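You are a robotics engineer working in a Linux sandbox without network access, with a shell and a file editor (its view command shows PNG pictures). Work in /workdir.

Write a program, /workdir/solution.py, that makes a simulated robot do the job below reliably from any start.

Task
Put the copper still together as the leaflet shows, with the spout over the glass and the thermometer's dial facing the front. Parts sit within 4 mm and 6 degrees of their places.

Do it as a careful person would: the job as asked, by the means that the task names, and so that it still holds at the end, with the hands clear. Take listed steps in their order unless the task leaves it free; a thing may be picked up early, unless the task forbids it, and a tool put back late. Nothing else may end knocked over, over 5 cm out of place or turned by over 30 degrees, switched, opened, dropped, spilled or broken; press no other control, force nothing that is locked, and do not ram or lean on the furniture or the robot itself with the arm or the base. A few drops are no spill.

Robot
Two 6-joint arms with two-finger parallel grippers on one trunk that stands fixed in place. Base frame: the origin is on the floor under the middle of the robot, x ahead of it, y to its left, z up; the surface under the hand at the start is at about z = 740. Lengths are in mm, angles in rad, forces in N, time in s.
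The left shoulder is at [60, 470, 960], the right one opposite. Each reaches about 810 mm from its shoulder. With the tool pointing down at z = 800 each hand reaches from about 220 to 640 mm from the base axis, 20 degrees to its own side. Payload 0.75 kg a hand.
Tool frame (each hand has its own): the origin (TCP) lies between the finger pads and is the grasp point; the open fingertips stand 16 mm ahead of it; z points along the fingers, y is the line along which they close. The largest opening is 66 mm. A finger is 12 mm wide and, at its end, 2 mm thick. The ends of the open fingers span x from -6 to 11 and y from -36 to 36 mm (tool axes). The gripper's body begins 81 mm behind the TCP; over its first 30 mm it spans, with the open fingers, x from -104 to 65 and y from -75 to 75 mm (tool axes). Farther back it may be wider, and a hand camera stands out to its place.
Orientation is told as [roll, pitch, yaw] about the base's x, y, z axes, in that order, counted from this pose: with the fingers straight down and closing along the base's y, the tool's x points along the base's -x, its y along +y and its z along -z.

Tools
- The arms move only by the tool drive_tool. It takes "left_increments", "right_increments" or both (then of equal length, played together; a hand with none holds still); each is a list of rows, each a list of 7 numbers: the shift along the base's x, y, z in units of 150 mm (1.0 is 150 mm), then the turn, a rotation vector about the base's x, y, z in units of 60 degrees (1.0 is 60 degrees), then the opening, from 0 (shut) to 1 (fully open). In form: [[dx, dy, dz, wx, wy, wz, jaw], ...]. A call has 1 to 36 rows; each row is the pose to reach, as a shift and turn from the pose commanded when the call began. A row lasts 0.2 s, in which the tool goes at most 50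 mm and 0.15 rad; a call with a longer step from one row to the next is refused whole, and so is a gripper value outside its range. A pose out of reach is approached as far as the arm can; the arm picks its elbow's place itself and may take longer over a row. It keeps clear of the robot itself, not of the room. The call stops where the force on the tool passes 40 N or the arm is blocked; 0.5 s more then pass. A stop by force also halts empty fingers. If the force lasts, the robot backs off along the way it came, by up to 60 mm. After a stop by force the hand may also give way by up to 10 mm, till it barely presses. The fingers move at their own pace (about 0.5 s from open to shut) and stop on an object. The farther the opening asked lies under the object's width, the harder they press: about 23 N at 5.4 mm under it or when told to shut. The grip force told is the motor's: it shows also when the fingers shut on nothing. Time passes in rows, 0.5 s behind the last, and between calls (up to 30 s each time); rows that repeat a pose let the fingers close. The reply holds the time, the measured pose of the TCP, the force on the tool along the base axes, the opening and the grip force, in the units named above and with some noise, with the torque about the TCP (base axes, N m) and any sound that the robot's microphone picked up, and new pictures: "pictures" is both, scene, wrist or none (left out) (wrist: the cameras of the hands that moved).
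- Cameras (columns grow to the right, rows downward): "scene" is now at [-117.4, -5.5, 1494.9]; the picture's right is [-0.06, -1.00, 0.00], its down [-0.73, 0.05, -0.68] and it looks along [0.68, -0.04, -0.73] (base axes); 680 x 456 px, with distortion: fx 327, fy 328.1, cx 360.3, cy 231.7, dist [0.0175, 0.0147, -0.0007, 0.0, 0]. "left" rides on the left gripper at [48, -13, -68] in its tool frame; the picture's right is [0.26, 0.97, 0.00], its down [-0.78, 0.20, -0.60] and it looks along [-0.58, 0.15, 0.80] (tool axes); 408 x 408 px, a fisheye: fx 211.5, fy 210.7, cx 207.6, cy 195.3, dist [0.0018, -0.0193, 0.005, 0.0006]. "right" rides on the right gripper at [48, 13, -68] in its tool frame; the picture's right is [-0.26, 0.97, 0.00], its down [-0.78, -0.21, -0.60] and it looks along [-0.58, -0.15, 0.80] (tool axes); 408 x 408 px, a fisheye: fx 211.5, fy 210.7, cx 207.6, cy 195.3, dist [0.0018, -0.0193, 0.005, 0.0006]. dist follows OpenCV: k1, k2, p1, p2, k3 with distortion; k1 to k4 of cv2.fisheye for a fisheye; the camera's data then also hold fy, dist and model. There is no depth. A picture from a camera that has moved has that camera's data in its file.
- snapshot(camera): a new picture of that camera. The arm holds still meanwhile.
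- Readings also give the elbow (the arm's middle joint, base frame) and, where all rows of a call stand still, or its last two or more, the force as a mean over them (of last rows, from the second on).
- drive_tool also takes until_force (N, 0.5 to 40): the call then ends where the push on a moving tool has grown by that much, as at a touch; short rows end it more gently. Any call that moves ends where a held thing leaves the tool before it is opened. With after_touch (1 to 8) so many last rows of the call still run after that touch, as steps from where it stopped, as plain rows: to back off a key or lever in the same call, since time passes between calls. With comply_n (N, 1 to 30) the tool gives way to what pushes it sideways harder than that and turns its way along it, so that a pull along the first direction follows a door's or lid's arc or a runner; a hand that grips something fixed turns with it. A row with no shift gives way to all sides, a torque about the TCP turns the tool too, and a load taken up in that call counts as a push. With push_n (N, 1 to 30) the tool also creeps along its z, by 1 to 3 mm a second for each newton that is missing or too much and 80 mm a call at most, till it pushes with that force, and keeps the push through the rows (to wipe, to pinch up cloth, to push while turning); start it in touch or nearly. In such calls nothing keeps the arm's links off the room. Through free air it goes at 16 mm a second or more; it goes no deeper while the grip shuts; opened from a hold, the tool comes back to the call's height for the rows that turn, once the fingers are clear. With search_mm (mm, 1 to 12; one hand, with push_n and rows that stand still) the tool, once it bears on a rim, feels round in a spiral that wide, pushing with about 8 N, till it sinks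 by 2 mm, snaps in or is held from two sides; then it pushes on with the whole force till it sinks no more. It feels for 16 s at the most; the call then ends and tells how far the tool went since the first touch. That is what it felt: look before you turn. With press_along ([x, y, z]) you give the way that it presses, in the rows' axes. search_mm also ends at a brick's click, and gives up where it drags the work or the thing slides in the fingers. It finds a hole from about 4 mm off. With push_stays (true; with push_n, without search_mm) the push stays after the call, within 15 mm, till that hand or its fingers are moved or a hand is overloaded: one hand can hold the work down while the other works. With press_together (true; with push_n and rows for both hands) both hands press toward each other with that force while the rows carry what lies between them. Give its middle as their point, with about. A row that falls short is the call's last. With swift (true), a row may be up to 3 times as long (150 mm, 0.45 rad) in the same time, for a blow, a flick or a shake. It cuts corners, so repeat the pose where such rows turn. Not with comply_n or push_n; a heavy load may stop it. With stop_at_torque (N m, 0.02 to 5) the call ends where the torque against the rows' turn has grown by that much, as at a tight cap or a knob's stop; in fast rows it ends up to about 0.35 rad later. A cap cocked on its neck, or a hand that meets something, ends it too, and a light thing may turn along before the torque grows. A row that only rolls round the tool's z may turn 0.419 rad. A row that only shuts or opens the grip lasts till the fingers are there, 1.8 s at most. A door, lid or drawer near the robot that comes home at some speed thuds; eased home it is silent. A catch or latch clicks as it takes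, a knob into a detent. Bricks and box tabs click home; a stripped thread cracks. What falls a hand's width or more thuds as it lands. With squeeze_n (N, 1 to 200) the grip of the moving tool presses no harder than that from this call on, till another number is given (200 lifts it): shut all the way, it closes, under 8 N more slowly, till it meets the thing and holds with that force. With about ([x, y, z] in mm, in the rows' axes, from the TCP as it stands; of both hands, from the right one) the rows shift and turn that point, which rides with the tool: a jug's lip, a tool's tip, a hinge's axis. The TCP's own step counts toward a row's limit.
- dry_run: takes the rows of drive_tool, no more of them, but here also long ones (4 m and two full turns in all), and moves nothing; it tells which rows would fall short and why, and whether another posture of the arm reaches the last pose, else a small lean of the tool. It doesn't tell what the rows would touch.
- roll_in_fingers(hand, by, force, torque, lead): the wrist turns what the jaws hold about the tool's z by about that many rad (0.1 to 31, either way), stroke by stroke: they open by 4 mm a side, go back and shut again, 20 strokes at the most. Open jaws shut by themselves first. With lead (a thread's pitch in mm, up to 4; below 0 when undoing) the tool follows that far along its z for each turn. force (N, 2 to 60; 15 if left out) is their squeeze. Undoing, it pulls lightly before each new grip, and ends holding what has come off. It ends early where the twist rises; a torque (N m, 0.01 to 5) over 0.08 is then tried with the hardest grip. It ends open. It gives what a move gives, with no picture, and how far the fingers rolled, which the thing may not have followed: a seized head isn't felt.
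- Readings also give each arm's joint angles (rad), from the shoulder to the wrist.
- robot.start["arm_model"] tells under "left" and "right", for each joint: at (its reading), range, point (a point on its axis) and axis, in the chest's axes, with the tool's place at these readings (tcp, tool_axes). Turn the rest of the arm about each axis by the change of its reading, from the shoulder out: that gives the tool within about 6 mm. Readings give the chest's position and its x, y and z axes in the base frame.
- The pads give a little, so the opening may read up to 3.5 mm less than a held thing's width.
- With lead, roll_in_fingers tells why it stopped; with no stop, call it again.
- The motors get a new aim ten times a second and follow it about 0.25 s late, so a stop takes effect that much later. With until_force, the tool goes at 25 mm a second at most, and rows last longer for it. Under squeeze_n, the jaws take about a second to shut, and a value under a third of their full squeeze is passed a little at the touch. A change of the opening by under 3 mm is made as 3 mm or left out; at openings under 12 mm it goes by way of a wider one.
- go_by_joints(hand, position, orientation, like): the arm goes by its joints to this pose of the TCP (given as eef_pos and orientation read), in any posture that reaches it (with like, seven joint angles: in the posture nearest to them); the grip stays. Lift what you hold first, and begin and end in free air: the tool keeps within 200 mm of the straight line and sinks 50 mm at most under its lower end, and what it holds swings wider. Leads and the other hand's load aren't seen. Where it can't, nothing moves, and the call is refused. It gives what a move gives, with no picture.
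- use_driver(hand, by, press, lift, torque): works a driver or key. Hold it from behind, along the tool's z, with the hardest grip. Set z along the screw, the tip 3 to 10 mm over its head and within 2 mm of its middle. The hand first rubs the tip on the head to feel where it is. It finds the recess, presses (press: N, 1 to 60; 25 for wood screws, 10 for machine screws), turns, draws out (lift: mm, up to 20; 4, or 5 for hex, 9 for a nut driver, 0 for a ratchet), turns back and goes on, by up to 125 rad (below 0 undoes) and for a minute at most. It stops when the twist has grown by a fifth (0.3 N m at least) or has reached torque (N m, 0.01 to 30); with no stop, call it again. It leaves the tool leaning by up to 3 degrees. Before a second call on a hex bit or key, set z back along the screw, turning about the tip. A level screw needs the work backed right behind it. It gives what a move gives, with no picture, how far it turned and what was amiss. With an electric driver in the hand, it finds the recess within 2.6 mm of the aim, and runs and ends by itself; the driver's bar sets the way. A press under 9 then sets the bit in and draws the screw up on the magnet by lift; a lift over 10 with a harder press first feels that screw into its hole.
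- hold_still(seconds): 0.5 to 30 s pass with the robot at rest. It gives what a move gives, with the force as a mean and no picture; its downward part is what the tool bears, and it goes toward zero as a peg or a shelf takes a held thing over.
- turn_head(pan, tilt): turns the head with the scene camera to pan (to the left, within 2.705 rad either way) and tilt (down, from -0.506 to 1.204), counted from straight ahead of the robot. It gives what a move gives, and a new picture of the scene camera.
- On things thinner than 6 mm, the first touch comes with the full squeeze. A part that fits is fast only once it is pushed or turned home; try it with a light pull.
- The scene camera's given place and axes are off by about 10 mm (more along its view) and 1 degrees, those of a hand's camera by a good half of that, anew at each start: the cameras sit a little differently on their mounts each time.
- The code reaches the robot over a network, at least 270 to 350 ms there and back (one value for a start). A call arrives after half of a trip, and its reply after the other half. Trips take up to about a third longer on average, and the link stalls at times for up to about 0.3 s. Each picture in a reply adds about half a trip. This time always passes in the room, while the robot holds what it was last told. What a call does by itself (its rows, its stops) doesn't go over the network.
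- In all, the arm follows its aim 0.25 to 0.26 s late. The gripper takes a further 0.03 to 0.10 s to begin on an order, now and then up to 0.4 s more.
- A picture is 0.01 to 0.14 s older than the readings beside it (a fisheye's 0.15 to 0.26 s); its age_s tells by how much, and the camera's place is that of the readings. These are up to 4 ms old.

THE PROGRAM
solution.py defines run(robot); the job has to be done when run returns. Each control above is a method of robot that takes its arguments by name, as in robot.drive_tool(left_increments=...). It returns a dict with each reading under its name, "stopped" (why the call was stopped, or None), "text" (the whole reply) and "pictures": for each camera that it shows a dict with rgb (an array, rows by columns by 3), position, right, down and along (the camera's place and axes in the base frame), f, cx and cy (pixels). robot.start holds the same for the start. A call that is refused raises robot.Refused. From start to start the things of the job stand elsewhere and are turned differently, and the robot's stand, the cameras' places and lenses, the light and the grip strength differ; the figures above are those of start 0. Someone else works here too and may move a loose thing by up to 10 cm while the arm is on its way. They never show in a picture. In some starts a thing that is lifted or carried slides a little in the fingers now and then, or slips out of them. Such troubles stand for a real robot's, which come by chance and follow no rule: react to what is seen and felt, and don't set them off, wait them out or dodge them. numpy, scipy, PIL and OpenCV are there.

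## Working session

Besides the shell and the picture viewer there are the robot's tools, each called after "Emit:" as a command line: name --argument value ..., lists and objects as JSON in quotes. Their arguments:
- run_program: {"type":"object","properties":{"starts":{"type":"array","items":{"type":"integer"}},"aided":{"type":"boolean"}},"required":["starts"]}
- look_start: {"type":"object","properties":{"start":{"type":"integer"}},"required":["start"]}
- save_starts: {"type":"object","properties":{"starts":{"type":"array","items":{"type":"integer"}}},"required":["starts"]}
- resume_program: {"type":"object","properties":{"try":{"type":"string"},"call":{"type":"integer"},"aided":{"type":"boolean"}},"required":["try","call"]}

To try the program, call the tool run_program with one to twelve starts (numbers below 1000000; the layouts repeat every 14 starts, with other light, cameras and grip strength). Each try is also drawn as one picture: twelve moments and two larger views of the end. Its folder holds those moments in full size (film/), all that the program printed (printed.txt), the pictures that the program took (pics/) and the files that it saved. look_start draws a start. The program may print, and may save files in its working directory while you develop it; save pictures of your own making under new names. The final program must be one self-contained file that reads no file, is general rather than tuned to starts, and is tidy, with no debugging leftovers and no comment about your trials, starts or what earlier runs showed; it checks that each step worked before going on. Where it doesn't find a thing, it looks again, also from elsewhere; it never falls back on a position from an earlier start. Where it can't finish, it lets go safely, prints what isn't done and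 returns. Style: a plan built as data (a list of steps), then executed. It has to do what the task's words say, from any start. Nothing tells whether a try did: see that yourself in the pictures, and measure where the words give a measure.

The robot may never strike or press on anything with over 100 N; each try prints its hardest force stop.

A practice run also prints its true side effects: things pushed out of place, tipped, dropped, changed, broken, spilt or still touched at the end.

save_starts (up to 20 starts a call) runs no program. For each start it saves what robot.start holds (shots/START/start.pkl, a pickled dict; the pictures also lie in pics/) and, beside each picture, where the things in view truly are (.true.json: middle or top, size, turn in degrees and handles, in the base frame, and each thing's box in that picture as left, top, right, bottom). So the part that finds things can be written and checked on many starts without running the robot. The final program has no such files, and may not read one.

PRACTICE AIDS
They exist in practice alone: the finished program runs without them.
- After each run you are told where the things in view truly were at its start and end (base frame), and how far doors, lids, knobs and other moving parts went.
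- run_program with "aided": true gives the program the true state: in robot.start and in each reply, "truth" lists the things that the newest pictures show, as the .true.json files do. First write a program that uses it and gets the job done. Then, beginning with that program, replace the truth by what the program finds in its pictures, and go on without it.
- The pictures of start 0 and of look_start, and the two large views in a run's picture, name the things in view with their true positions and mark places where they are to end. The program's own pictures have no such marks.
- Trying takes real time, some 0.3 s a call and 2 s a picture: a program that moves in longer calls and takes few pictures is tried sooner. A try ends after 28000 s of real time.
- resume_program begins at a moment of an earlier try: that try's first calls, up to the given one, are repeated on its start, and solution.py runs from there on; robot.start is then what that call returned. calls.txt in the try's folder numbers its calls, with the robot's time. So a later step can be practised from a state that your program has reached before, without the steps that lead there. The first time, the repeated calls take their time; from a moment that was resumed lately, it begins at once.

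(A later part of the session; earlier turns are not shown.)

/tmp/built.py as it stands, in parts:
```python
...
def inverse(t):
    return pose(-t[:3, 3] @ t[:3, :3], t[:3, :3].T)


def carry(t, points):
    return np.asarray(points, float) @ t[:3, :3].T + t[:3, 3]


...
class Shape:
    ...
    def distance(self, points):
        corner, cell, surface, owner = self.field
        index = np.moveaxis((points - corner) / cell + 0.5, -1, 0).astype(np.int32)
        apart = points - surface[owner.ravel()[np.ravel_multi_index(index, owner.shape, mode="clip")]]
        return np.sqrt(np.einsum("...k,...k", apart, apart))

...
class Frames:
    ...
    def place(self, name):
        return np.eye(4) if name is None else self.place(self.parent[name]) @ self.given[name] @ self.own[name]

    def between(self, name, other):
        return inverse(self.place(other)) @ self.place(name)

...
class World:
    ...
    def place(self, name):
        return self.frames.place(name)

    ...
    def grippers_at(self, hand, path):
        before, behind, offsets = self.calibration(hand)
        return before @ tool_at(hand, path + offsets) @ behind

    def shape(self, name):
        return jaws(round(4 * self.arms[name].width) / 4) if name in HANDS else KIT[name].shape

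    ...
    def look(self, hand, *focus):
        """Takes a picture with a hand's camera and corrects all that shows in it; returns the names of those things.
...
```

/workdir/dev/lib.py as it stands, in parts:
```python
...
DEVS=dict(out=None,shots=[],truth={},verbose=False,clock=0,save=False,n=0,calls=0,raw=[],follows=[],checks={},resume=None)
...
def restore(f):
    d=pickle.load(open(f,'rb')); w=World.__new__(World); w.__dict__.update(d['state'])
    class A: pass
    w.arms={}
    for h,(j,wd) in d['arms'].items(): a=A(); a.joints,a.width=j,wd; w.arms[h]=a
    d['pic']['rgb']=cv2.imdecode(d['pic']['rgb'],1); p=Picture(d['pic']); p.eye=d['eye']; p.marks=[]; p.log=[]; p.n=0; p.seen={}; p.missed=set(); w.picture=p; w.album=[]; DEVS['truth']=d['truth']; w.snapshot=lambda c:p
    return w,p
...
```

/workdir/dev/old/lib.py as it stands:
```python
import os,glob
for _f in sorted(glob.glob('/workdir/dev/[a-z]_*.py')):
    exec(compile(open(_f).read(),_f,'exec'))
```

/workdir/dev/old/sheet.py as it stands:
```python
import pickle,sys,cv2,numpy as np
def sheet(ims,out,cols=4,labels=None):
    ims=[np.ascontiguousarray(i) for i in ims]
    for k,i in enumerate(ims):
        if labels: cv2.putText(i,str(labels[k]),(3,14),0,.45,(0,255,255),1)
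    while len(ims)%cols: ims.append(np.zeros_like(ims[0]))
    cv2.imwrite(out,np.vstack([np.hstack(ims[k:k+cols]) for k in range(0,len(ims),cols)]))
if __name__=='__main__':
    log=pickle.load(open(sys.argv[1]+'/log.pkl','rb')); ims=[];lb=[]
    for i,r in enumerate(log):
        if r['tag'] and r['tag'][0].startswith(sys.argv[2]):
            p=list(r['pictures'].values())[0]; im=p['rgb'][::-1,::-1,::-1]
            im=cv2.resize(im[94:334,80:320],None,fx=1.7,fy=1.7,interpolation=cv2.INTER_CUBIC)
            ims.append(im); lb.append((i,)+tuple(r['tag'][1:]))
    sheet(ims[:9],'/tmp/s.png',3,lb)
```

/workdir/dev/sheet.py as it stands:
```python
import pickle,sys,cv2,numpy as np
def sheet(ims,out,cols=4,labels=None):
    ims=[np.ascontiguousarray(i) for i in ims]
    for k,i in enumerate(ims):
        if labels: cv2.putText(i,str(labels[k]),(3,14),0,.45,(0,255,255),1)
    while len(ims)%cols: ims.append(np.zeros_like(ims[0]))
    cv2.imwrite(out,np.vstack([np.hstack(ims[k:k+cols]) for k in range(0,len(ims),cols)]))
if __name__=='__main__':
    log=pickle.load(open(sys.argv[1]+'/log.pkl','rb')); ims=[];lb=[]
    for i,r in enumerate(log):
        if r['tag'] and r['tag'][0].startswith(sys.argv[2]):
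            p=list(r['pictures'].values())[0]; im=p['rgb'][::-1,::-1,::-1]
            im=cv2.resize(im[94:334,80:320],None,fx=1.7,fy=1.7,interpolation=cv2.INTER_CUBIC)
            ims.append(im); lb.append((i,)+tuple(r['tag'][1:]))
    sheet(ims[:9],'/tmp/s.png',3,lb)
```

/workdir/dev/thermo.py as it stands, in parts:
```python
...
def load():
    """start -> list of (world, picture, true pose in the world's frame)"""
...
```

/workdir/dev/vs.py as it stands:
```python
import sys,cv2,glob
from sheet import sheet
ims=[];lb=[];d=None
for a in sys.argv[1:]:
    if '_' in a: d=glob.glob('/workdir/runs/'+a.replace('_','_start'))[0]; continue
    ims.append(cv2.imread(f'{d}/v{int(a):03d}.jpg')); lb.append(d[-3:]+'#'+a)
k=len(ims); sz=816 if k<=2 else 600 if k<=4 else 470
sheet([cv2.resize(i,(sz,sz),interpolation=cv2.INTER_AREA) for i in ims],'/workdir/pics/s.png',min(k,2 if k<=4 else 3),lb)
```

```bash
cd /workdir/dev; awk '/plan pot/{f=1} /STEP.*head/{f=0} f' ../runs/033_start174/out.txt | grep -vE "^   #" | cut -c1-150 | sed -n 5,20p; awk '/plan pot/{f=1} /STEP.*head/{f=0} f' ../runs/033_start175/out.txt | grep -vE "^   #" | cut -c1-150 | sed -n 6,18p;  sed -n 179,200p ../runs/033_start179/out.txt | sed -E 's/(hold|glas|triv|burn|pot|pipe|head|HOLD!|GLAS!|TRIV!|POT!) [0-9.]+\/[0-9.]+~?(v-?[0-9]+)? //g' | cut -c1-150; grep -n "def dev_follow" -A8 lib.py | cut -c1-250; python vs.py 033_179 79 80 81 >/dev/null
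```

```text
    closed: width 52.2 of 52.6, grip off [ 0.9  0.   1.4 -0.1 -0.2  0.3]
  to base [-85.   0.  58.] 180
    to 14 [0. 0. 0.] off [ 2.2  1.1 11.7] [6.0, -11.2, -2.5] true [-81.9   2.2  70.5] yaw 180 tilt 0
    to -3.0 [0. 0. 0.] off [ 1.6  1.1 -0.3] [3.0, -3.0, 12.0] true [-82.8   2.4  58.5] yaw 180 tilt 0
    centre 3.12 [-1.  -0.6 -0. ] true [-82.8   2.4  58.5] yaw 180 tilt 0
    to 0.0 [-1.  -0.6 -0. ] off [ 1.5  1.2 -0.1] [-3.7, 7.4, 0.9] true [-81.9   2.2  58.5] yaw 180 tilt 0
    centre 3.09 [-1.  -0.6 -0. ] true [-81.9   2.2  58.5] yaw 180 tilt 0
    to 0.0 [-1.  -0.6 -0. ] off [ 1.5  1.1 -0.3] [-3.3, 5.6, 2.1] true [-82.8   2.4  58.5] yaw 180 tilt 0
    centre 3.08 [-1.  -0.6 -0. ] true [-82.8   2.4  58.5] yaw 180 tilt 0
    to 0.0 [-1.  -0.6 -0. ] off [ 1.6  1.  -0.2] [-4.7, 10.4, -0.1] true [-82.8   2.4  58.5] yaw 180 tilt 0
    opened true [-82.8   2.4  58.5] yaw 179 tilt 0
    released true [-82.8   2.4  58.5] yaw 179 tilt 0
STEP c139 t380 put the pot in its place unsure: ['pot']
    confirm pot: seen True moved 0.4 0.3 settled True [-2.7  7.1 -0.2] yaw 1.1 tilt 0.6/0
    confirm pot: seen True moved 0.4 0.4 settled True [-2.7  6.9  0.2] yaw 0.7 tilt 0.6/0
  check pot 2.2 0.1 mm tilt 0.7 turn -0.2 true [-82.8   2.4  58.5] yaw 179 tilt 0
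    closed: width 53.8 of 52.6, grip off [ 0.9 -0.   0.7  0.2 -0.2 -0.2]
  to base [-85.   0.  58.] 180
    to 14 [0. 0. 0.] off [-2.6  2.6  9.9] [1.9, -1.4, -0.1] true [-84.8  -2.1  68.5] yaw -0 tilt 1
    to 14 [0. 0. 0.] off [-2.1  1.4  8.7] [-6.6, 6.8, -2.7] true [-84.5  -1.2  66.5] yaw -0 tilt 1
    to 14 [0. 0. 0.] off [-2.8  2.8  9.8] [-3.5, 3.5, -1.3] true [-84.8  -2.1  68.5] yaw -0 tilt 1
    to 14 [0. 0. 0.] off [-1.5  0.6 10.4] [-4.5, 4.1, -2.8] true [-85.1   0.1  68.5] yaw -0 tilt 1
    to -3.0 [0. 0. 0.] off [0.9 0.5 0.3] [-0.6, -1.1, 3.9] true [-87.3  -0.1  58.5] yaw -0 tilt 0
    centre 2.10 [-1.1 -0.2 -0. ] true [-87.3  -0.1  58.5] yaw -0 tilt 0
    to 0.0 [-1.1 -0.2 -0. ] off [0.8 0.7 0.5] [-6.3, 7.5, -1.7] true [-87.3  -0.1  58.5] yaw -0 tilt 0
    centre 2.11 [-1.1 -0.2 -0. ] true [-87.3  -0.1  58.5] yaw -0 tilt 0
    to 0.0 [-1.1 -0.2 -0. ] off [0.7 0.6 0.5] [-4.8, 6.1, -1.6] true [-86.    0.5  58.5] yaw -0 tilt 0
    centre 1.92 [-1.1 -0.2 -0. ] true [-86.    0.5  58.5] yaw -0 tilt 0
    to 0.0 [-1.1 -0.2 -0. ] off [0.5 0.5 0.1] [9.7, -8.3, 8.5] true [-86.    0.5  58.5] yaw 1 tilt 0
   #82 c205 r buck 0.64/0.4~v0 base 0.63/0.7 bucket [-5.7 -0.7  0.8] yaw 12.9 tilt 1.1/1
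   #83 c207 r buck 0.58/0.3~v0 base 0.68/0.3 bucket [-5.6 -0.6  0.5] yaw 12.9 tilt 0.3/0
    to 6.0 [0. 0. 0.] off [-4.2  1.3  5.6] [1.7, -1.3, 0.8] true [ 306.5 -105.9    5.5] yaw 93 tilt 0
   #84 c209 r buck 0.56/0.4~v0 base 0.67/0.3 bucket [-5.9 -1.1  0.4] yaw 12.3 tilt 0.5/0
    to 6.0 [0. 0. 0.] off [-3.5  1.9  6.5] [-2.5, 0.3, -2.2] true [ 306.1 -104.7    6.5] yaw 94 tilt 0
   #85 c211 r buck 0.57/0.1~v0 base 0.67/0.3 bucket [-5.8 -0.8  0.1] yaw 12.1 tilt 0.2/0
    to 6.0 [0. 0. 0.] off [-1.2 -1.1  6.2] [-5.7, 1.0, -0.9] true [ 309.5 -103.4    6.5] yaw 94 tilt 0
   #86 c213 r buck 0.58/0.2~v0 base 0.69/0.4 bucket [-5.6 -1.4  0.4] yaw 11.9 tilt 0.0/0
    to -3.0 [0. 0. 0.] off [-2.9  0.5  0.4] [0.0, -4.2, 12.2] true [ 307.1 -104.9    0.5] yaw 94 tilt 0
    opened true [ 307.1 -104.9    0.5] yaw 94 tilt 0
      spin bucket -2.2 -> 4.5 [  0.2   0.7   0.4   0.3  -0.  -11.7]
   #87 c216 r righ 0.87/0.9 buck 0.68/1.0v5 base 0.73/0.5 bucket [-4.  -4.8  0.4] yaw 0.3 tilt 0.3/0
    released true [ 307.1 -104.9    0.5] yaw 94 tilt 0
   #88 c219 r righ 0.67/0.6 base 0.84/0.5 buck 0.88/0.5v14 base [-2.5 -3.5  0.3] yaw -0.3 tilt 0.1/0
    confirm base: seen True moved 0.1 0.0 settled True [-2.5 -3.5  0.3] yaw -0.3 tilt 0.1/0
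   #89 c221 r righ 0.89/0.9 base 0.66/0.4 base [-2.5 -3.5  0.3] yaw -0.3 tilt 0.1/0
    confirm base: seen True moved 0.0 0.0 settled True [-2.5 -3.5  0.3] yaw -0.3 tilt 0.1/0
  check burner 0.4 0.1 mm tilt 0.2 turn 0.0 true [-85.4   0.7  16.5] yaw 27 tilt 0
STEP c221 t545 put the bucket in its place unsure: []
  check bucket 274.2 -71.9 mm tilt 0.3 turn 94.4 true [ 307.1 -104.9    0.5] yaw 94 tilt 0
  plan bucket: right cost 0.1 of 0.1 (direct 0.1) width 21.2 swivel 0 tilt 0
   #90 c225 r righ 0.93/0.8 buck 0.79/1.2v12 bucket [-3.9 -4.8  0.4] yaw -0.3 tilt 0.2/0
62:def dev_follow(arm,start,path,aims,moved,done,free):
63-    w=DEVS.get('worker')
64-    DEVS['follows'].append(dict(hand=arm.hand,call=DEVS['calls'],start=start,path=np.array(path),aims=np.array(aims),moved=moved,sides=arm.sides.copy(),play=arm.play.copy(),end=arm.joints,done=done,free=free,held=w and w.world.held(arm.hand)))
65-def dev_check(name,text):
66-    if DEVS['checks'].get(name) is None or DEVS.get('final'): note('  check',name,text,dev_seat(name))
67-    DEVS['checks'][name]=text
68-def dev_checkpoint(worker,step):
69-    DEVS['worker']=worker; DEVS['checks'].pop(getattr(step,'name',None),None)
70-    note(f'STEP c{DEVS["calls"]} t{DEVS["clock"]:.0f}',step.text,'unsure:',[n for n in KIT if worker.world.trust.get(n)!=SURE and n!='leaflet'])
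```

View /workdir/pics/s.png

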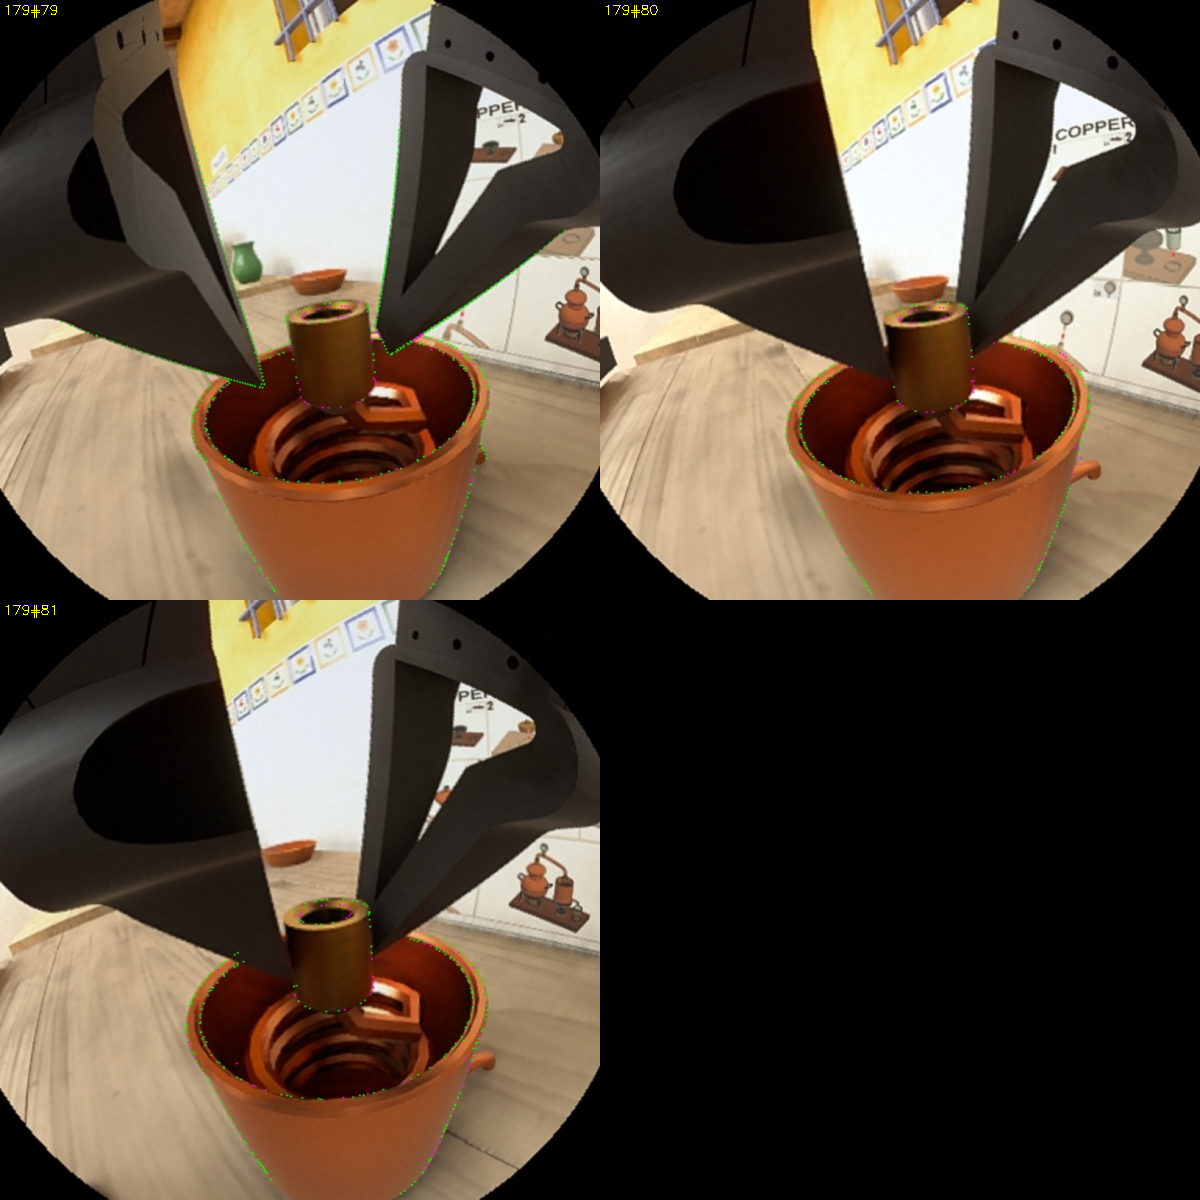

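```bash
cd /workdir/dev; cat > t82.py <<'E'
from lib import *
DEVS['out']=open('/dev/null','w')
np.set_printoptions(precision=2,suppress=True,linewidth=200)
d='/workdir/runs/033_start179'; R=pickle.load(open(d+'/raw.pkl','rb')); print(type(R), list(R.keys()) if isinstance(R,dict) else len(R))
F=R['follows']
w,p=restore(d+'/w080.pkl'); w.look('right','bucket')
hold=w.frames.between('bucket','right')
for f in F:
    if 196<=f['call']<=201:
        print('call',f['call'],f['done'],'start',f['start'],'end',f['end'])
        for q in [f['start'],*f['path'],f['end']]:
            g=w.grippers_at('right',q); c=carry(g@hold,KIT['bucket'].cloud)
            print('   ',q,g[:3,3],'low',round(c[:,2].min()-TABLE_Z),{n:round(float(KIT[n].shape.distance(carry(inverse(w.place(n)),c)).min())) for n in ('leaflet','holder','pipe','base','pot','head')})
for c in R['calls'][197:201] if 'calls' in R else []: print(str(c)[:1500])
E
python t82.py 2>&1 | cut -c1-260; grep -n "def dev_run" -A32 lib.py | grep -n "raw" | cut -c1-260
```

```text
<class 'tuple'> 2
Traceback (most recent call last):
  File "/workdir/dev/t82.py", line 5, in <module>
    F=R['follows']
      ~^^^^^^^^^^^
TypeError: tuple indices must be integers or slices, not str
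9:108-    pickle.dump((DEVS['raw'],DEVS['follows']),open('raw.pkl','wb'))
```

```bash
cd /workdir; ls; ls dev | head -150; wc -l dev/[a-z]_*.py; cat dev/t82.py
```

```text
dev
pics
runs
shots
solution.py
start0
__pycache__
a_geo.py
arm5.pkl
b_mesh.py
build.py
c_pic.py
cal.pkl
cal.py
cal2.py
cal_base.json
cal_bucket.json
cal_burner.json
cal_head.json
cal_holder.json
cal_pipe.json
cal_pot.json
cal_thermometer.json
cal_trivet.json
crop.py
d_parts.py
e1.py
e_arm.py
ed.py
f_track.py
fallback_024.py.txt
fin.py
fin2.py
flat.py
fo.py
g_find.py
h_world.py
head.txt
i_plan.py
j_act.py
job1.py
job2.py
job3.py
job4.py
job5.py
k_run.py
kin.py
layouts.pkl
lg.sh
lib.py
mkth.py
mkviews.py
old
par.json
par.py
ps.py
sheet.py
sheet2.py
stub.sh
t1.py
t10.py
t11.py
t12.py
t13.py
t14.py
t15.py
t16.py
t17.py
t18.py
t19.py
t2.py
t20.py
t21.py
t22.py
t23.py
t24.py
t25.py
t26.py
t27.py
t28.py
t29.py
t3.py
t30.py
t31.py
t32.py
t33.py
t34.py
t35.py
t36.py
t37.py
t38.py
t39.py
t4.py
t40.py
t41.py
t42.py
t43.pkl
t43.py
t44.py
t45.pkl
t45.py
t46.py
t47.py
t48.py
t49.py
t5.py
t50.py
t51.py
t52.py
t53.py
t54.py
t55.py
t56.py
t57.py
t58.py
t59.py
t6.py
t60.py
t61.py
t62.py
t63.py
t64.py
t65.py
t66.py
t67.py
t68.py
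t69.py
t7.py
t70.py
t71.py
t72.py
t73.py
t74.py
t75.py
t76.py
t77.py
t78.py
t79.py
t8.py
t80.py
t81.py
t82.py
t9.py
th.pkl
th.py
thermo.py
unfish.py
views.pkl
vs.py
x1.py
xl.py
xlib.py
zo.py
   133 dev/a_geo.py
   237 dev/b_mesh.py
   147 dev/c_pic.py
   221 dev/d_parts.py
   162 dev/e_arm.py
   148 dev/f_track.py
   175 dev/g_find.py
   406 dev/h_world.py
   349 dev/i_plan.py
   444 dev/j_act.py
   132 dev/k_run.py
  2554 total
from lib import *
DEVS['out']=open('/dev/null','w')
np.set_printoptions(precision=2,suppress=True,linewidth=200)
d='/workdir/runs/033_start179'; R=pickle.load(open(d+'/raw.pkl','rb')); print(type(R), list(R.keys()) if isinstance(R,dict) else len(R))
F=R['follows']
w,p=restore(d+'/w080.pkl'); w.look('right','bucket')
hold=w.frames.between('bucket','right')
for f in F:
    if 196<=f['call']<=201:
        print('call',f['call'],f['done'],'start',f['start'],'end',f['end'])
        for q in [f['start'],*f['path'],f['end']]:
            g=w.grippers_at('right',q); c=carry(g@hold,KIT['bucket'].cloud)
            print('   ',q,g[:3,3],'low',round(c[:,2].min()-TABLE_Z),{n:round(float(KIT[n].shape.distance(carry(inverse(w.place(n)),c)).min())) for n in ('leaflet','holder','pipe','base','pot','head')})
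for c in R['calls'][197:201] if 'calls' in R else []: print(str(c)[:1500])
```

```bash
cd /workdir; cat dev/j_act.py
```

```text
# ---------------------------------------------------------------- acting

PARKED = {hand: np.array([side * 0.6, 0, 1.45, 0, 1.65, side * 0.6]) for hand, side in zip(HANDS, (1, -1))}
SWEEP = [np.array([x, y, TABLE_Z]) for y in (450, 225, 0, -225, -450) for x in (760, 600, 400)]
DITHER = np.array([(0, 0), (0, 0), (2, 0), (-2, 0), (0, 2), (0, -2), (3.5, 0), (-3.5, 0), (0, 0)])  # along and across the least sure way
PLAY = 1.2  # how far a part can be off the middle of its hole


def within_play(place, middle, play=PLAY):
    """The level shift from the middle of a hole toward a pose, as far as the play allows."""
    aside = (place - middle)[:3, 3] * (1, 1, 0)
    return unit(aside) * min(np.linalg.norm(aside), play)


class Hitch(Exception):
    """A move didn't work out as planned."""


class Worker:
    """Looks for parts, takes them and sets them down, checking each move in the pictures."""

    def __init__(self, robot):
        self.robot, self.world = robot, World(robot)
        self.parked, self.missing, self.confirmed = set(), set(), set()
        self.takings, self.seatings = collections.Counter(), collections.Counter()
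        self.held_width, self.inspected = 0.0, False

    def shun_poses(self):
        """Makes the hands come from other sides to where they have just met a hitch."""
        for hand in set(HANDS) - self.parked:
            self.world.shunned[hand].append(self.world.place(hand))

    def follow(self, hand, path, speed, free=True):
        world, arm, name = self.world, self.world.arms[hand], self.world.held(hand)
        self.parked.discard(hand)
        done = arm.follow(path, speed, free)
        world.sync(hand)
        if name and arm.width < 0.3 * self.held_width:
            world.drop(name)
            raise Hitch(f"the {name} has slipped out of the fingers")
        if not done and free:
            world.doubt_near(world.place(hand)[:3, 3], 80)
            raise Hitch(f"the {hand} arm was stopped")

    def travel(self, hand, joints):
        """Goes over everything to these joint angles; a load only sets off once it is clear of its hole and has truly risen."""
        world, loaded = self.world, self.world.held(hand)
        for _ in range(3):
            if loaded and room_at(carry(world.place(loaded), KIT[loaded].cloud)[None], 0, world.obstacles(loaded))[0] < 3:
                note("    drawing out", loaded)  # DEV
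                self.nudge(hand, shifted(world.place(hand), 15 * UP), 6.0, False)
        path = route(world, hand, joints)
        if path is None:
            raise Hitch(f"the {hand} arm has no free way")
        for _ in range(3):
            if loaded and world.grippers_at(hand, path[0])[2, 3] > world.place(hand)[2, 3] + 8:
                self.follow(hand, path[:1], 20.0)
        self.follow(hand, path, 26.0 if loaded else 42.0)

    def park(self, *hands):
        for hand in hands:
            if hand not in self.parked:
                self.travel(hand, PARKED[hand])
                self.parked.add(hand)

    def reach(self, hand, gripper):
        """Brings the gripper to a pose, or as near as the arm can, with the other arm out of the way."""
        self.park(*(other for other in HANDS if other != hand))
        self.travel(hand, nearest_joints(self.world, hand, gripper))

    def glide(self, hand, grippers, speed, free):
        """Goes through these poses, or as near as the arm can."""
        joints = self.world.arms[hand].joints
        path = joints + np.cumsum(wrap(np.diff([joints, *drawn_in(self.world, hand, np.array(grippers), 603.0)], axis=0)), 0)
        self.follow(hand, np.clip(path, JOINT_LOW - 0.04, JOINT_HIGH + 0.04), speed, free)

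    def nudge(self, hand, gripper, speed=10.0, free=True, via=None):
        """A short move, straight or by way of another pose."""
        here = self.world.place(hand) if via is None else via
        count = int(np.max(np.divide(gap(here, gripper), (30, 0.2)))) + 1
        self.glide(hand, [blend(here, gripper, k / count) for k in range(via is None, count + 1)], speed, free)

    def view(self, point, distance, tried, facing=(), floor=SAFE_HEIGHT):
        """Puts a hand's camera where it sees the point, from another side than those tried; returns the hand, if one can."""
        for hand, gripper in viewpoints(self.world, point, distance, floor, tried, facing):
            if has_way(self.world, hand, gripper):
                self.reach(hand, gripper)
                self.open_wide(hand)
                tried.append(self.world.place(f"{hand} camera")[:3, 3])
                return hand
        return None

    def open_wide(self, hand):
        if self.world.arms[hand].opening < MAX_OPENING:
            self.world.arms[hand].set_jaws(MAX_OPENING)

    def survey(self):
        """Finds the parts from above, and learns where each hand's camera and fingers truly are."""
        world = self.world
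        for hand in HANDS:
            self.follow(hand, [PARKED[hand]], 42.0)
        self.parked.update(HANDS)
        self.robot.turn_head(pan=0.0, tilt=0.75)
        world.overview([name for name in KIT if name != "thermometer"])
        for hand, side in zip(HANDS, (1, -1)):
            for x, y, lean in ((360, 130, 10), (500, 250, 25), (400, 400, 0)):
                turn = rot_z(np.arctan2(side * (y - 470), x - 60)) @ rot_y(-lean * DEG)
                self.reach(hand, pose((x, side * y, TABLE_Z + 210), turn @ FINGERS_DOWN))
                if x == 360:
                    world.find_fingers(hand, [self.finger_view(hand, opening) for opening in (12.0, 38.0, MAX_OPENING)])
                world.arms[hand].set_jaws(15.0 if x == 500 else MAX_OPENING)
                world.look(hand)

    def finger_view(self, hand, opening):
        self.world.arms[hand].set_jaws(opening)
        return self.world.snapshot(hand), self.world.shape(hand)

    def account(self, *needed):
        """Makes sure where everything is, and insists on the needed parts."""
        for name in KIT:
            if name != "leaflet" and self.world.trust.get(name) != SURE and (name in needed or name not in self.missing):
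                if not self.locate(name):
                    self.missing.add(name)
                    if name in needed:
                        raise Hitch(f"the {name} can't be found")

    def floor(self, name):
        """How low a hand may go for a look: low only when it is known where everything else is."""
        return 50 if all(self.world.trust.get(other) == SURE for other in KIT if other not in (name, "leaflet")) else SAFE_HEIGHT

    def locate(self, name):
        """Looks for a part where it was last seen or has its perch, then with the head's camera, then all over the table."""
        world, refuted = self.world, []
        if name in world.trust and world.roofed(name):
            world.trust[name] = SURE
            return True
        likely = [world.centre(name)] if name in world.trust else []
        likely += [world.perch(name)[:3, 3]] if world.perch(name) is not None else []
        world.album = []
        if name in world.trust and self.confirm(name):
            return True
        sweep = sorted(SWEEP, key=lambda spot: np.linalg.norm(spot - likely[0])) if likely else SWEEP
        for spot in likely + ([] if name == "thermometer" else [None] * 3) + sweep:
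            if spot is None:
                self.park(*HANDS)
                found = world.overview([name], refuted)
            else:
                spot, world.album = np.r_[spot[:2], TABLE_Z], []
                hand = self.view(spot, 190, [], floor=self.floor(name))
                if hand is None:
                    continue
                world.look(hand)
                found = world.find(world.picture, name, spot, 190, refuted)
            if found:
                refuted.append(world.centre(name))
                if self.confirm(name):
                    return True
        return False

    def confirm(self, name):
        """Looks at a part from near until two views agree on its pose, and forgets it if they don't."""
        world, part, tried, misses = self.world, KIT[name], [], 0
        if world.frames.parent[name] == "base":
            world.frames.loosen(name, variance(1.5, 2))
        while len(tried) < 8 and misses < 2:
            before, centre, known = world.place(name), world.centre(name), world.trust[name] > ROUGH
            facing = [before[:3, :3] @ part.telltale] if part.telltale and known and len(tried) % 4 < 2 else ()
            if name == "thermometer" and (world.dial_odds <= 1 or world.frames.parent[name]):
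                facing = np.outer((1, -1), before[:3, int(world.dial_odds <= 1 or len(tried) % 2)])
            hand = self.view(centre, 60 + 0.7 * part.shape.radius, tried, facing, self.floor(name) if known else SAFE_HEIGHT)
            if hand is None:
                break
            seen, seated = name in world.look(hand, name), world.stacked(name)
            if not (seen and seated):
                seen = world.find(world.picture, name, centre, 130)
            far, turn = gap(before, part.likest(world.place(name), before))
            note(f"    confirm {name}: seen {seen} moved {far:.1f} {turn / DEG:.1f} settled {seen and world.settled(name)}", err(name, world.place(name)))  # DEV
            if seen and known and far < 5 and turn < 8 * DEG and world.settled(name) and len(tried) > seated:
                world.trust[name] = SURE
                self.confirmed.add(name)
                return True
            misses += not seen or (far > 40 and len(tried) > 2)
        world.forget(name)
        return False

    def approach(self, name, hand, grip, opening, swivel, tries):
        """Brings the fingers to a part by sight; returns the pose that they are to find it in."""
        world, arm, planned = self.world, self.world.arms[hand], self.world.place(name)

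        def target():
            place = KIT[name].likest(world.place(name), planned)
            far, turn = gap(place, planned)
            if far > 12 or turn > 10 * DEG:
                raise Hitch(f"the {name} has moved")
            return swivelled(place, swivel)

        self.reach(hand, backed(target() @ grip, STANDOFF))
        arm.set_jaws(opening)
        for back in (28, *[0] * tries):
            if name not in world.look(hand, name):
                world.doubt(name)
                self.nudge(hand, backed(world.place(hand), APPROACH - back))
                raise Hitch(f"the {name} isn't where it was")
            gripper = backed(target() @ grip, back)
            far, turn = gap(world.place(hand), gripper)
            note(f"    approach {back}: off {far:.1f} mm {turn / DEG:.1f} deg", untwist(inverse(gripper) @ world.place(hand))[:3])  # DEV
            if not back and (arm.propped or far < 2.5 and turn < 2 * DEG):
                break
            self.nudge(hand, gripper, 10.0, back > 0 or far > 15)
        for _ in range(4):
            if arm.propped:
                note("    propped", arm.reply[f"{hand}_contact_force"])  # DEV
                self.nudge(hand, backed(world.place(hand), 0.7), 4.0, False)
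        world.touched.add(name)
        self.confirmed, self.inspected = set(), False
        return target()

    def push(self, name, hand, start, stroke):
        """Puts the fingertips behind a part and pushes it along the table."""
        world = self.world
        place = self.approach(name, hand, start, PUSHING, 0.0, 1)
        world.frames.put(name, None, shifted(place, 0.7 * stroke), variance(30, 30))
        world.doubt(name, level=ROUGH)
        note("    behind", (world.place(hand) - place @ start)[:3, 3], world.arms[hand].reply[f"{hand}_contact_force"])  # DEV
        self.nudge(hand, shifted(place @ start, stroke), 6.0, False)
        note("    pushed", (world.place(hand) - shifted(place @ start, stroke))[:3, 3], world.arms[hand].reply[f"{hand}_contact_force"])  # DEV
        self.nudge(hand, backed(shifted(world.place(hand), -8 * unit(stroke))), 8.0)

    def take(self, name, hand, grip, width, swivel):
        """Grips a part as planned."""
        world, arm = self.world, self.world.arms[hand]
        place = self.approach(name, hand, grip, opening_for(width, TAKING), swivel, 4)
        arm.set_jaws(0)
        world.sync(hand)
        hold = inverse(world.place(hand)) @ place
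        hold[1, 3] -= carry(hold, grip[:3, 3])[1]
        note(f"    closed: width {arm.width:.1f} of {width}, grip off", untwist(inverse(grip) @ inverse(hold)) / (1, 1, 1, DEG, DEG, DEG))  # DEV
        if not max(width - 6.5, 0.3) < arm.width < width + 4:
            world.doubt(name)
            arm.set_jaws(opening_for(width, TAKING))
            self.nudge(hand, backed(world.place(hand)))
            raise Hitch(f"the fingers missed the {name}")
        self.held_width = arm.width
        self.takings[name] += 1
        world.frames.put(name, hand, hold, variance(0, np.array([1, 0, 1]) * swivel / DEG / 3))
        world.frames.loosen(name, world.slip(name, 1.2, 2.5))

    def lift(self, hand):
        """Raises the held part till it hangs clear, however it swings in the fingers."""
        world, name = self.world, self.world.held(hand)
        start = world.lowest(name)
        for _ in range(4):
            self.nudge(hand, shifted(world.place(hand), LOW_CARRY * UP), 8.0)
            self.watch(hand)
            if world.lowest(name) > start + LOW_CARRY / 2:
                break

    def watch(self, hand, *near):
        """Looks at the held part and at the things that it is to meet, and makes sure that it is still held."""
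        world, name = self.world, self.world.held(hand)
        world.look(hand, name, *near)
        if name in world.picture.missed:
            raise Hitch(f"the {name} doesn't show in the fingers")

    def awaits(self, station):
        """Whether a part's place shows where it is expected; the head's camera looks if the load hides it from the hand's."""
        world = self.world

        def shown():
            return any(name in KIT and (name in station.near or world.frames.parent[name] in station.near) for name in world.picture.seen)

        if world.picture.missed & (set(station.near) - {"trivet"}):
            return False
        if station.near and not shown():
            world.overview([])
        return not station.near or shown()

    def holding(self, hand, station, height, aside=0.0):
        """The gripper's pose that has the held part that high over its place."""
        return shifted(station.place(self.world), height * UP + aside) @ self.world.frames.between(hand, self.world.held(hand))

    def steer(self, hand, station, height, aside, speed, free, via=None):
        """Moves the held part to that height over its place and looks; tells how far it is off sideways, and how high."""
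        world, name, gripper = self.world, self.world.held(hand), self.holding(hand, station, height, aside)
        if gap(world.place(hand), gripper)[1] > 25 * DEG or not within_reach(world, hand, gripper):
            raise Hitch(f"the {name} has slid in the fingers")
        self.nudge(hand, gripper, speed, free, via)
        if not free:
            world.jostle(*station.near)
        self.watch(hand, *station.near)
        note("    to", height, aside, "off", (world.place(name) - station.place(world))[:3, 3], world.arms[hand].reply[f"{hand}_contact_force"], dev_seat(name))  # DEV
        return station.miss(world, shifted(world.place(name), -aside))

    def set_down(self, hand, station):
        """Lowers the held part into its place, tries again a little aside where it catches, and lets go."""
        world, name, entry = self.world, self.world.held(hand), station.entry
        note("  to", station.parent, station.local[:3, 3], round(heading(station.local) / DEG))  # DEV
        self.reach(hand, self.holding(hand, station, entry + HOVER))
        self.watch(hand, *station.near)
        sight, shown = world.place(name)[:3, 3] - world.place(f"{hand} camera")[:3, 3], self.awaits(station)
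        vague = unit((station.place(world)[:3, 0] if station.loose else sight) * (1, 1, 0))
        for attempt, aside in enumerate(DITHER @ [vague, np.cross(UP, vague)]):
            for _ in range(5):
                askew = gap(world.place(name), station.place(world))[1] > 6 * DEG
                sideways, high = self.steer(hand, station, entry + (HOVER if askew else 6), aside, 10.0, True)
                shown = shown or self.awaits(station)
                if not shown or sideways < 2.5 and abs(high - entry - 6) < 4:
                    break
            if not shown:
                break
            via = self.holding(hand, station, entry + 2, aside)
            if entry > 8:
                sideways, high = self.steer(hand, station, entry - 6, aside, 4.0, False, via)
                via = None
            for press in (PRESS, 2.5 * PRESS) if entry <= 8 or high < entry - 2.5 else ():
                sideways, high = self.steer(hand, station, -press, aside, 4.0, False, via)
                beside = station.loose and (sideways > 3.2 or high < -2.8) or entry and sideways > 5
                if high < max(2.8 + 0.4 * attempt, entry / 2 * (press > PRESS)) and not beside:
                    if station.loose:
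                        self.ease(hand, station)
                    elif station.mates:
                        self.centre(hand, station)
                    return self.let_go(hand, station)
                if beside or high > entry - 2.5 and sideways > 1.5:
                    break
                via = None
            self.nudge(hand, shifted(world.place(hand), (0, 0, entry + 6 - high)), 5.0)
        world.doubt(*station.near)
        raise Hitch(f"the {name} doesn't go into its place")

    def centre(self, hand, station):
        """Shifts a part within its play toward its place on the base, so that the offsets of the parts don't add up."""
        world, name = self.world, self.world.held(hand)
        for attempt in range(3):
            aside = within_play(world.place(station.parent) @ station.local, station.place(world))
            off = station.miss(world, shifted(world.place(name), -aside))[0]
            note(f"    centre {off:.2f}", aside, dev_seat(name))  # DEV
            if off < 1.3 + 0.2 * attempt or not within_reach(world, hand, self.holding(hand, station, 0.0, aside), 1):
                break
            self.steer(hand, station, 0.0, aside, 4.0, False)

    def ease(self, hand, station):
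        """Stands a part that is loose in its hole upright on its foot, so that nothing tips it when it is let go."""
        self.world.arms[hand].set_jaws(0, LIGHT_SQUEEZE)
        for attempt in range(8):
            if not within_reach(self.world, hand, self.holding(hand, station, -REST), 1):
                note("    ease out of reach")  # DEV
                break
            sideways, high = self.steer(hand, station, -REST, 0.0, 4.0, False)
            note(f"    ease {sideways:.2f} {high:.1f}", dev_seat("thermometer"))  # DEV
            if sideways < 0.6 + 0.1 * attempt and high < 0.8 + 0.2 * attempt:
                break

    def let_go(self, hand, station):
        """Opens the fingers, backs off and sees how the part has settled."""
        world, arm, name = self.world, self.world.arms[hand], self.world.held(hand)
        if station.loose:
            arm.set_jaws(opening_for(arm.width + 2, TAKING), LIGHT_SQUEEZE)
        else:
            arm.set_jaws(opening_for(arm.width + 2, LEAVING))
        note("    opened", dev_seat(name))  # DEV
        self.seatings[name] += station.parent == "base"
        place, goal = world.place(name), station.place(world)
        aside = within_play(place, goal, PLAY if station.entry else np.inf)
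        place = pose(goal[:3, 3] + aside, turn_onto(place[:3, :3] @ goal[2, :3], UP) @ place[:3, :3])
        cov = on_table(KIT[name], place, 1.2, 1.5) + variance(0.3, 2.5 if name == "thermometer" else 0.8)
        world.frames.put(name, station.parent, inverse(world.place(station.parent)) @ place, cov)
        self.nudge(hand, backed(world.place(hand)), 8.0)
        world.jostle(*station.near)
        if name not in world.look(hand, name, *station.near) or station.loose or KIT[name].telltale and not world.turn_shows(name):
            world.doubt(name)
        note("    released", dev_seat(name))  # DEV

    def turn_in_place(self, name, goal):
        """Turns a part that stands loose in its hole toward the goal, and stands it up. Come what may, it is left in the hole."""
        world, plan = self.world, Moves(self.world, name).twist(goal)
        if plan is None:
            world.doubt(name)
            raise Hitch(f"no hand can turn the {name}")
        (hand, *choice), stations = plan
        self.take(name, hand, *choice)
        try:
            self.watch(hand, *goal.near)
            grippers = [self.holding(hand, station, 1.0) for station in stations]
            if not all(within_reach(world, hand, gripper) for gripper in grippers):
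                raise Hitch(f"the {hand} arm can't reach far enough to turn the {name}")
            self.glide(hand, grippers, 10.0, False)
            self.watch(hand, *goal.near)
            self.ease(hand, stations[-1])
        finally:
            if world.held(hand):
                self.let_go(hand, stations[-1])

    def bring(self, name, goals, stopovers=list):
        """Moves a part to one of its goals or to a stopover on the way there, or else makes room for a grip."""
        world = self.world
        moves, hand = Moves(world, name, goals, stopovers), world.frames.parent[name]
        if hand not in HANDS:
            choice = moves.first_grip()
            if choice is None and (blocker := moves.blocker()):
                return self.bring(blocker, table_stations(world, blocker, name))
            if choice is None and (push := moves.push()):
                return self.push(name, *push)
            if choice is None:
                world.doubt(name, level=ROUGH)
                raise Hitch(f"no hand can move the {name}")
            hand = choice[0]
            self.take(name, *choice)
            self.lift(hand)
        station = moves.destination(hand, self.takings[name])
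        if station is None:
            world.doubt(name)
            raise Hitch(f"the {name} can't be set down in this grip")
        self.set_down(hand, station)

    def put_away(self):
        """Sets down on the table whatever a hand holds."""
        world = self.world
        for hand in HANDS:
            name = world.held(hand)
            if name:
                world.look(hand, name)
            if name and name not in world.picture.missed:
                station = Moves(world, name, table_stations(world, name)).destination(hand)
                if station:
                    self.set_down(hand, station)
            if world.held(hand):
                self.lower_blindly(hand)

    def lower_blindly(self, hand):
        """Takes a part that is held in an unknown way down to a free spot on the table, and lets go there."""
        world, name = self.world, self.world.held(hand)
        gripper = world.place(hand)
        spots, cramp = free_spots(world, name)
        spot = spots[np.argmin(np.linalg.norm(spots - gripper[:3, 3], axis=1) + 3 * cramp)]
        lowest = min(world.lowest(name), gripper[2, 3] - 25)
        gripper = shifted(gripper, (*(spot - world.centre(name))[:2], TABLE_Z - lowest))
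        self.reach(hand, shifted(gripper, (0, 0, 2 * LOW_CARRY)))
        self.nudge(hand, gripper, 4.0, False)
        world.drop(name)
        self.open_wide(hand)
        self.nudge(hand, backed(world.place(hand)), 8.0)
```

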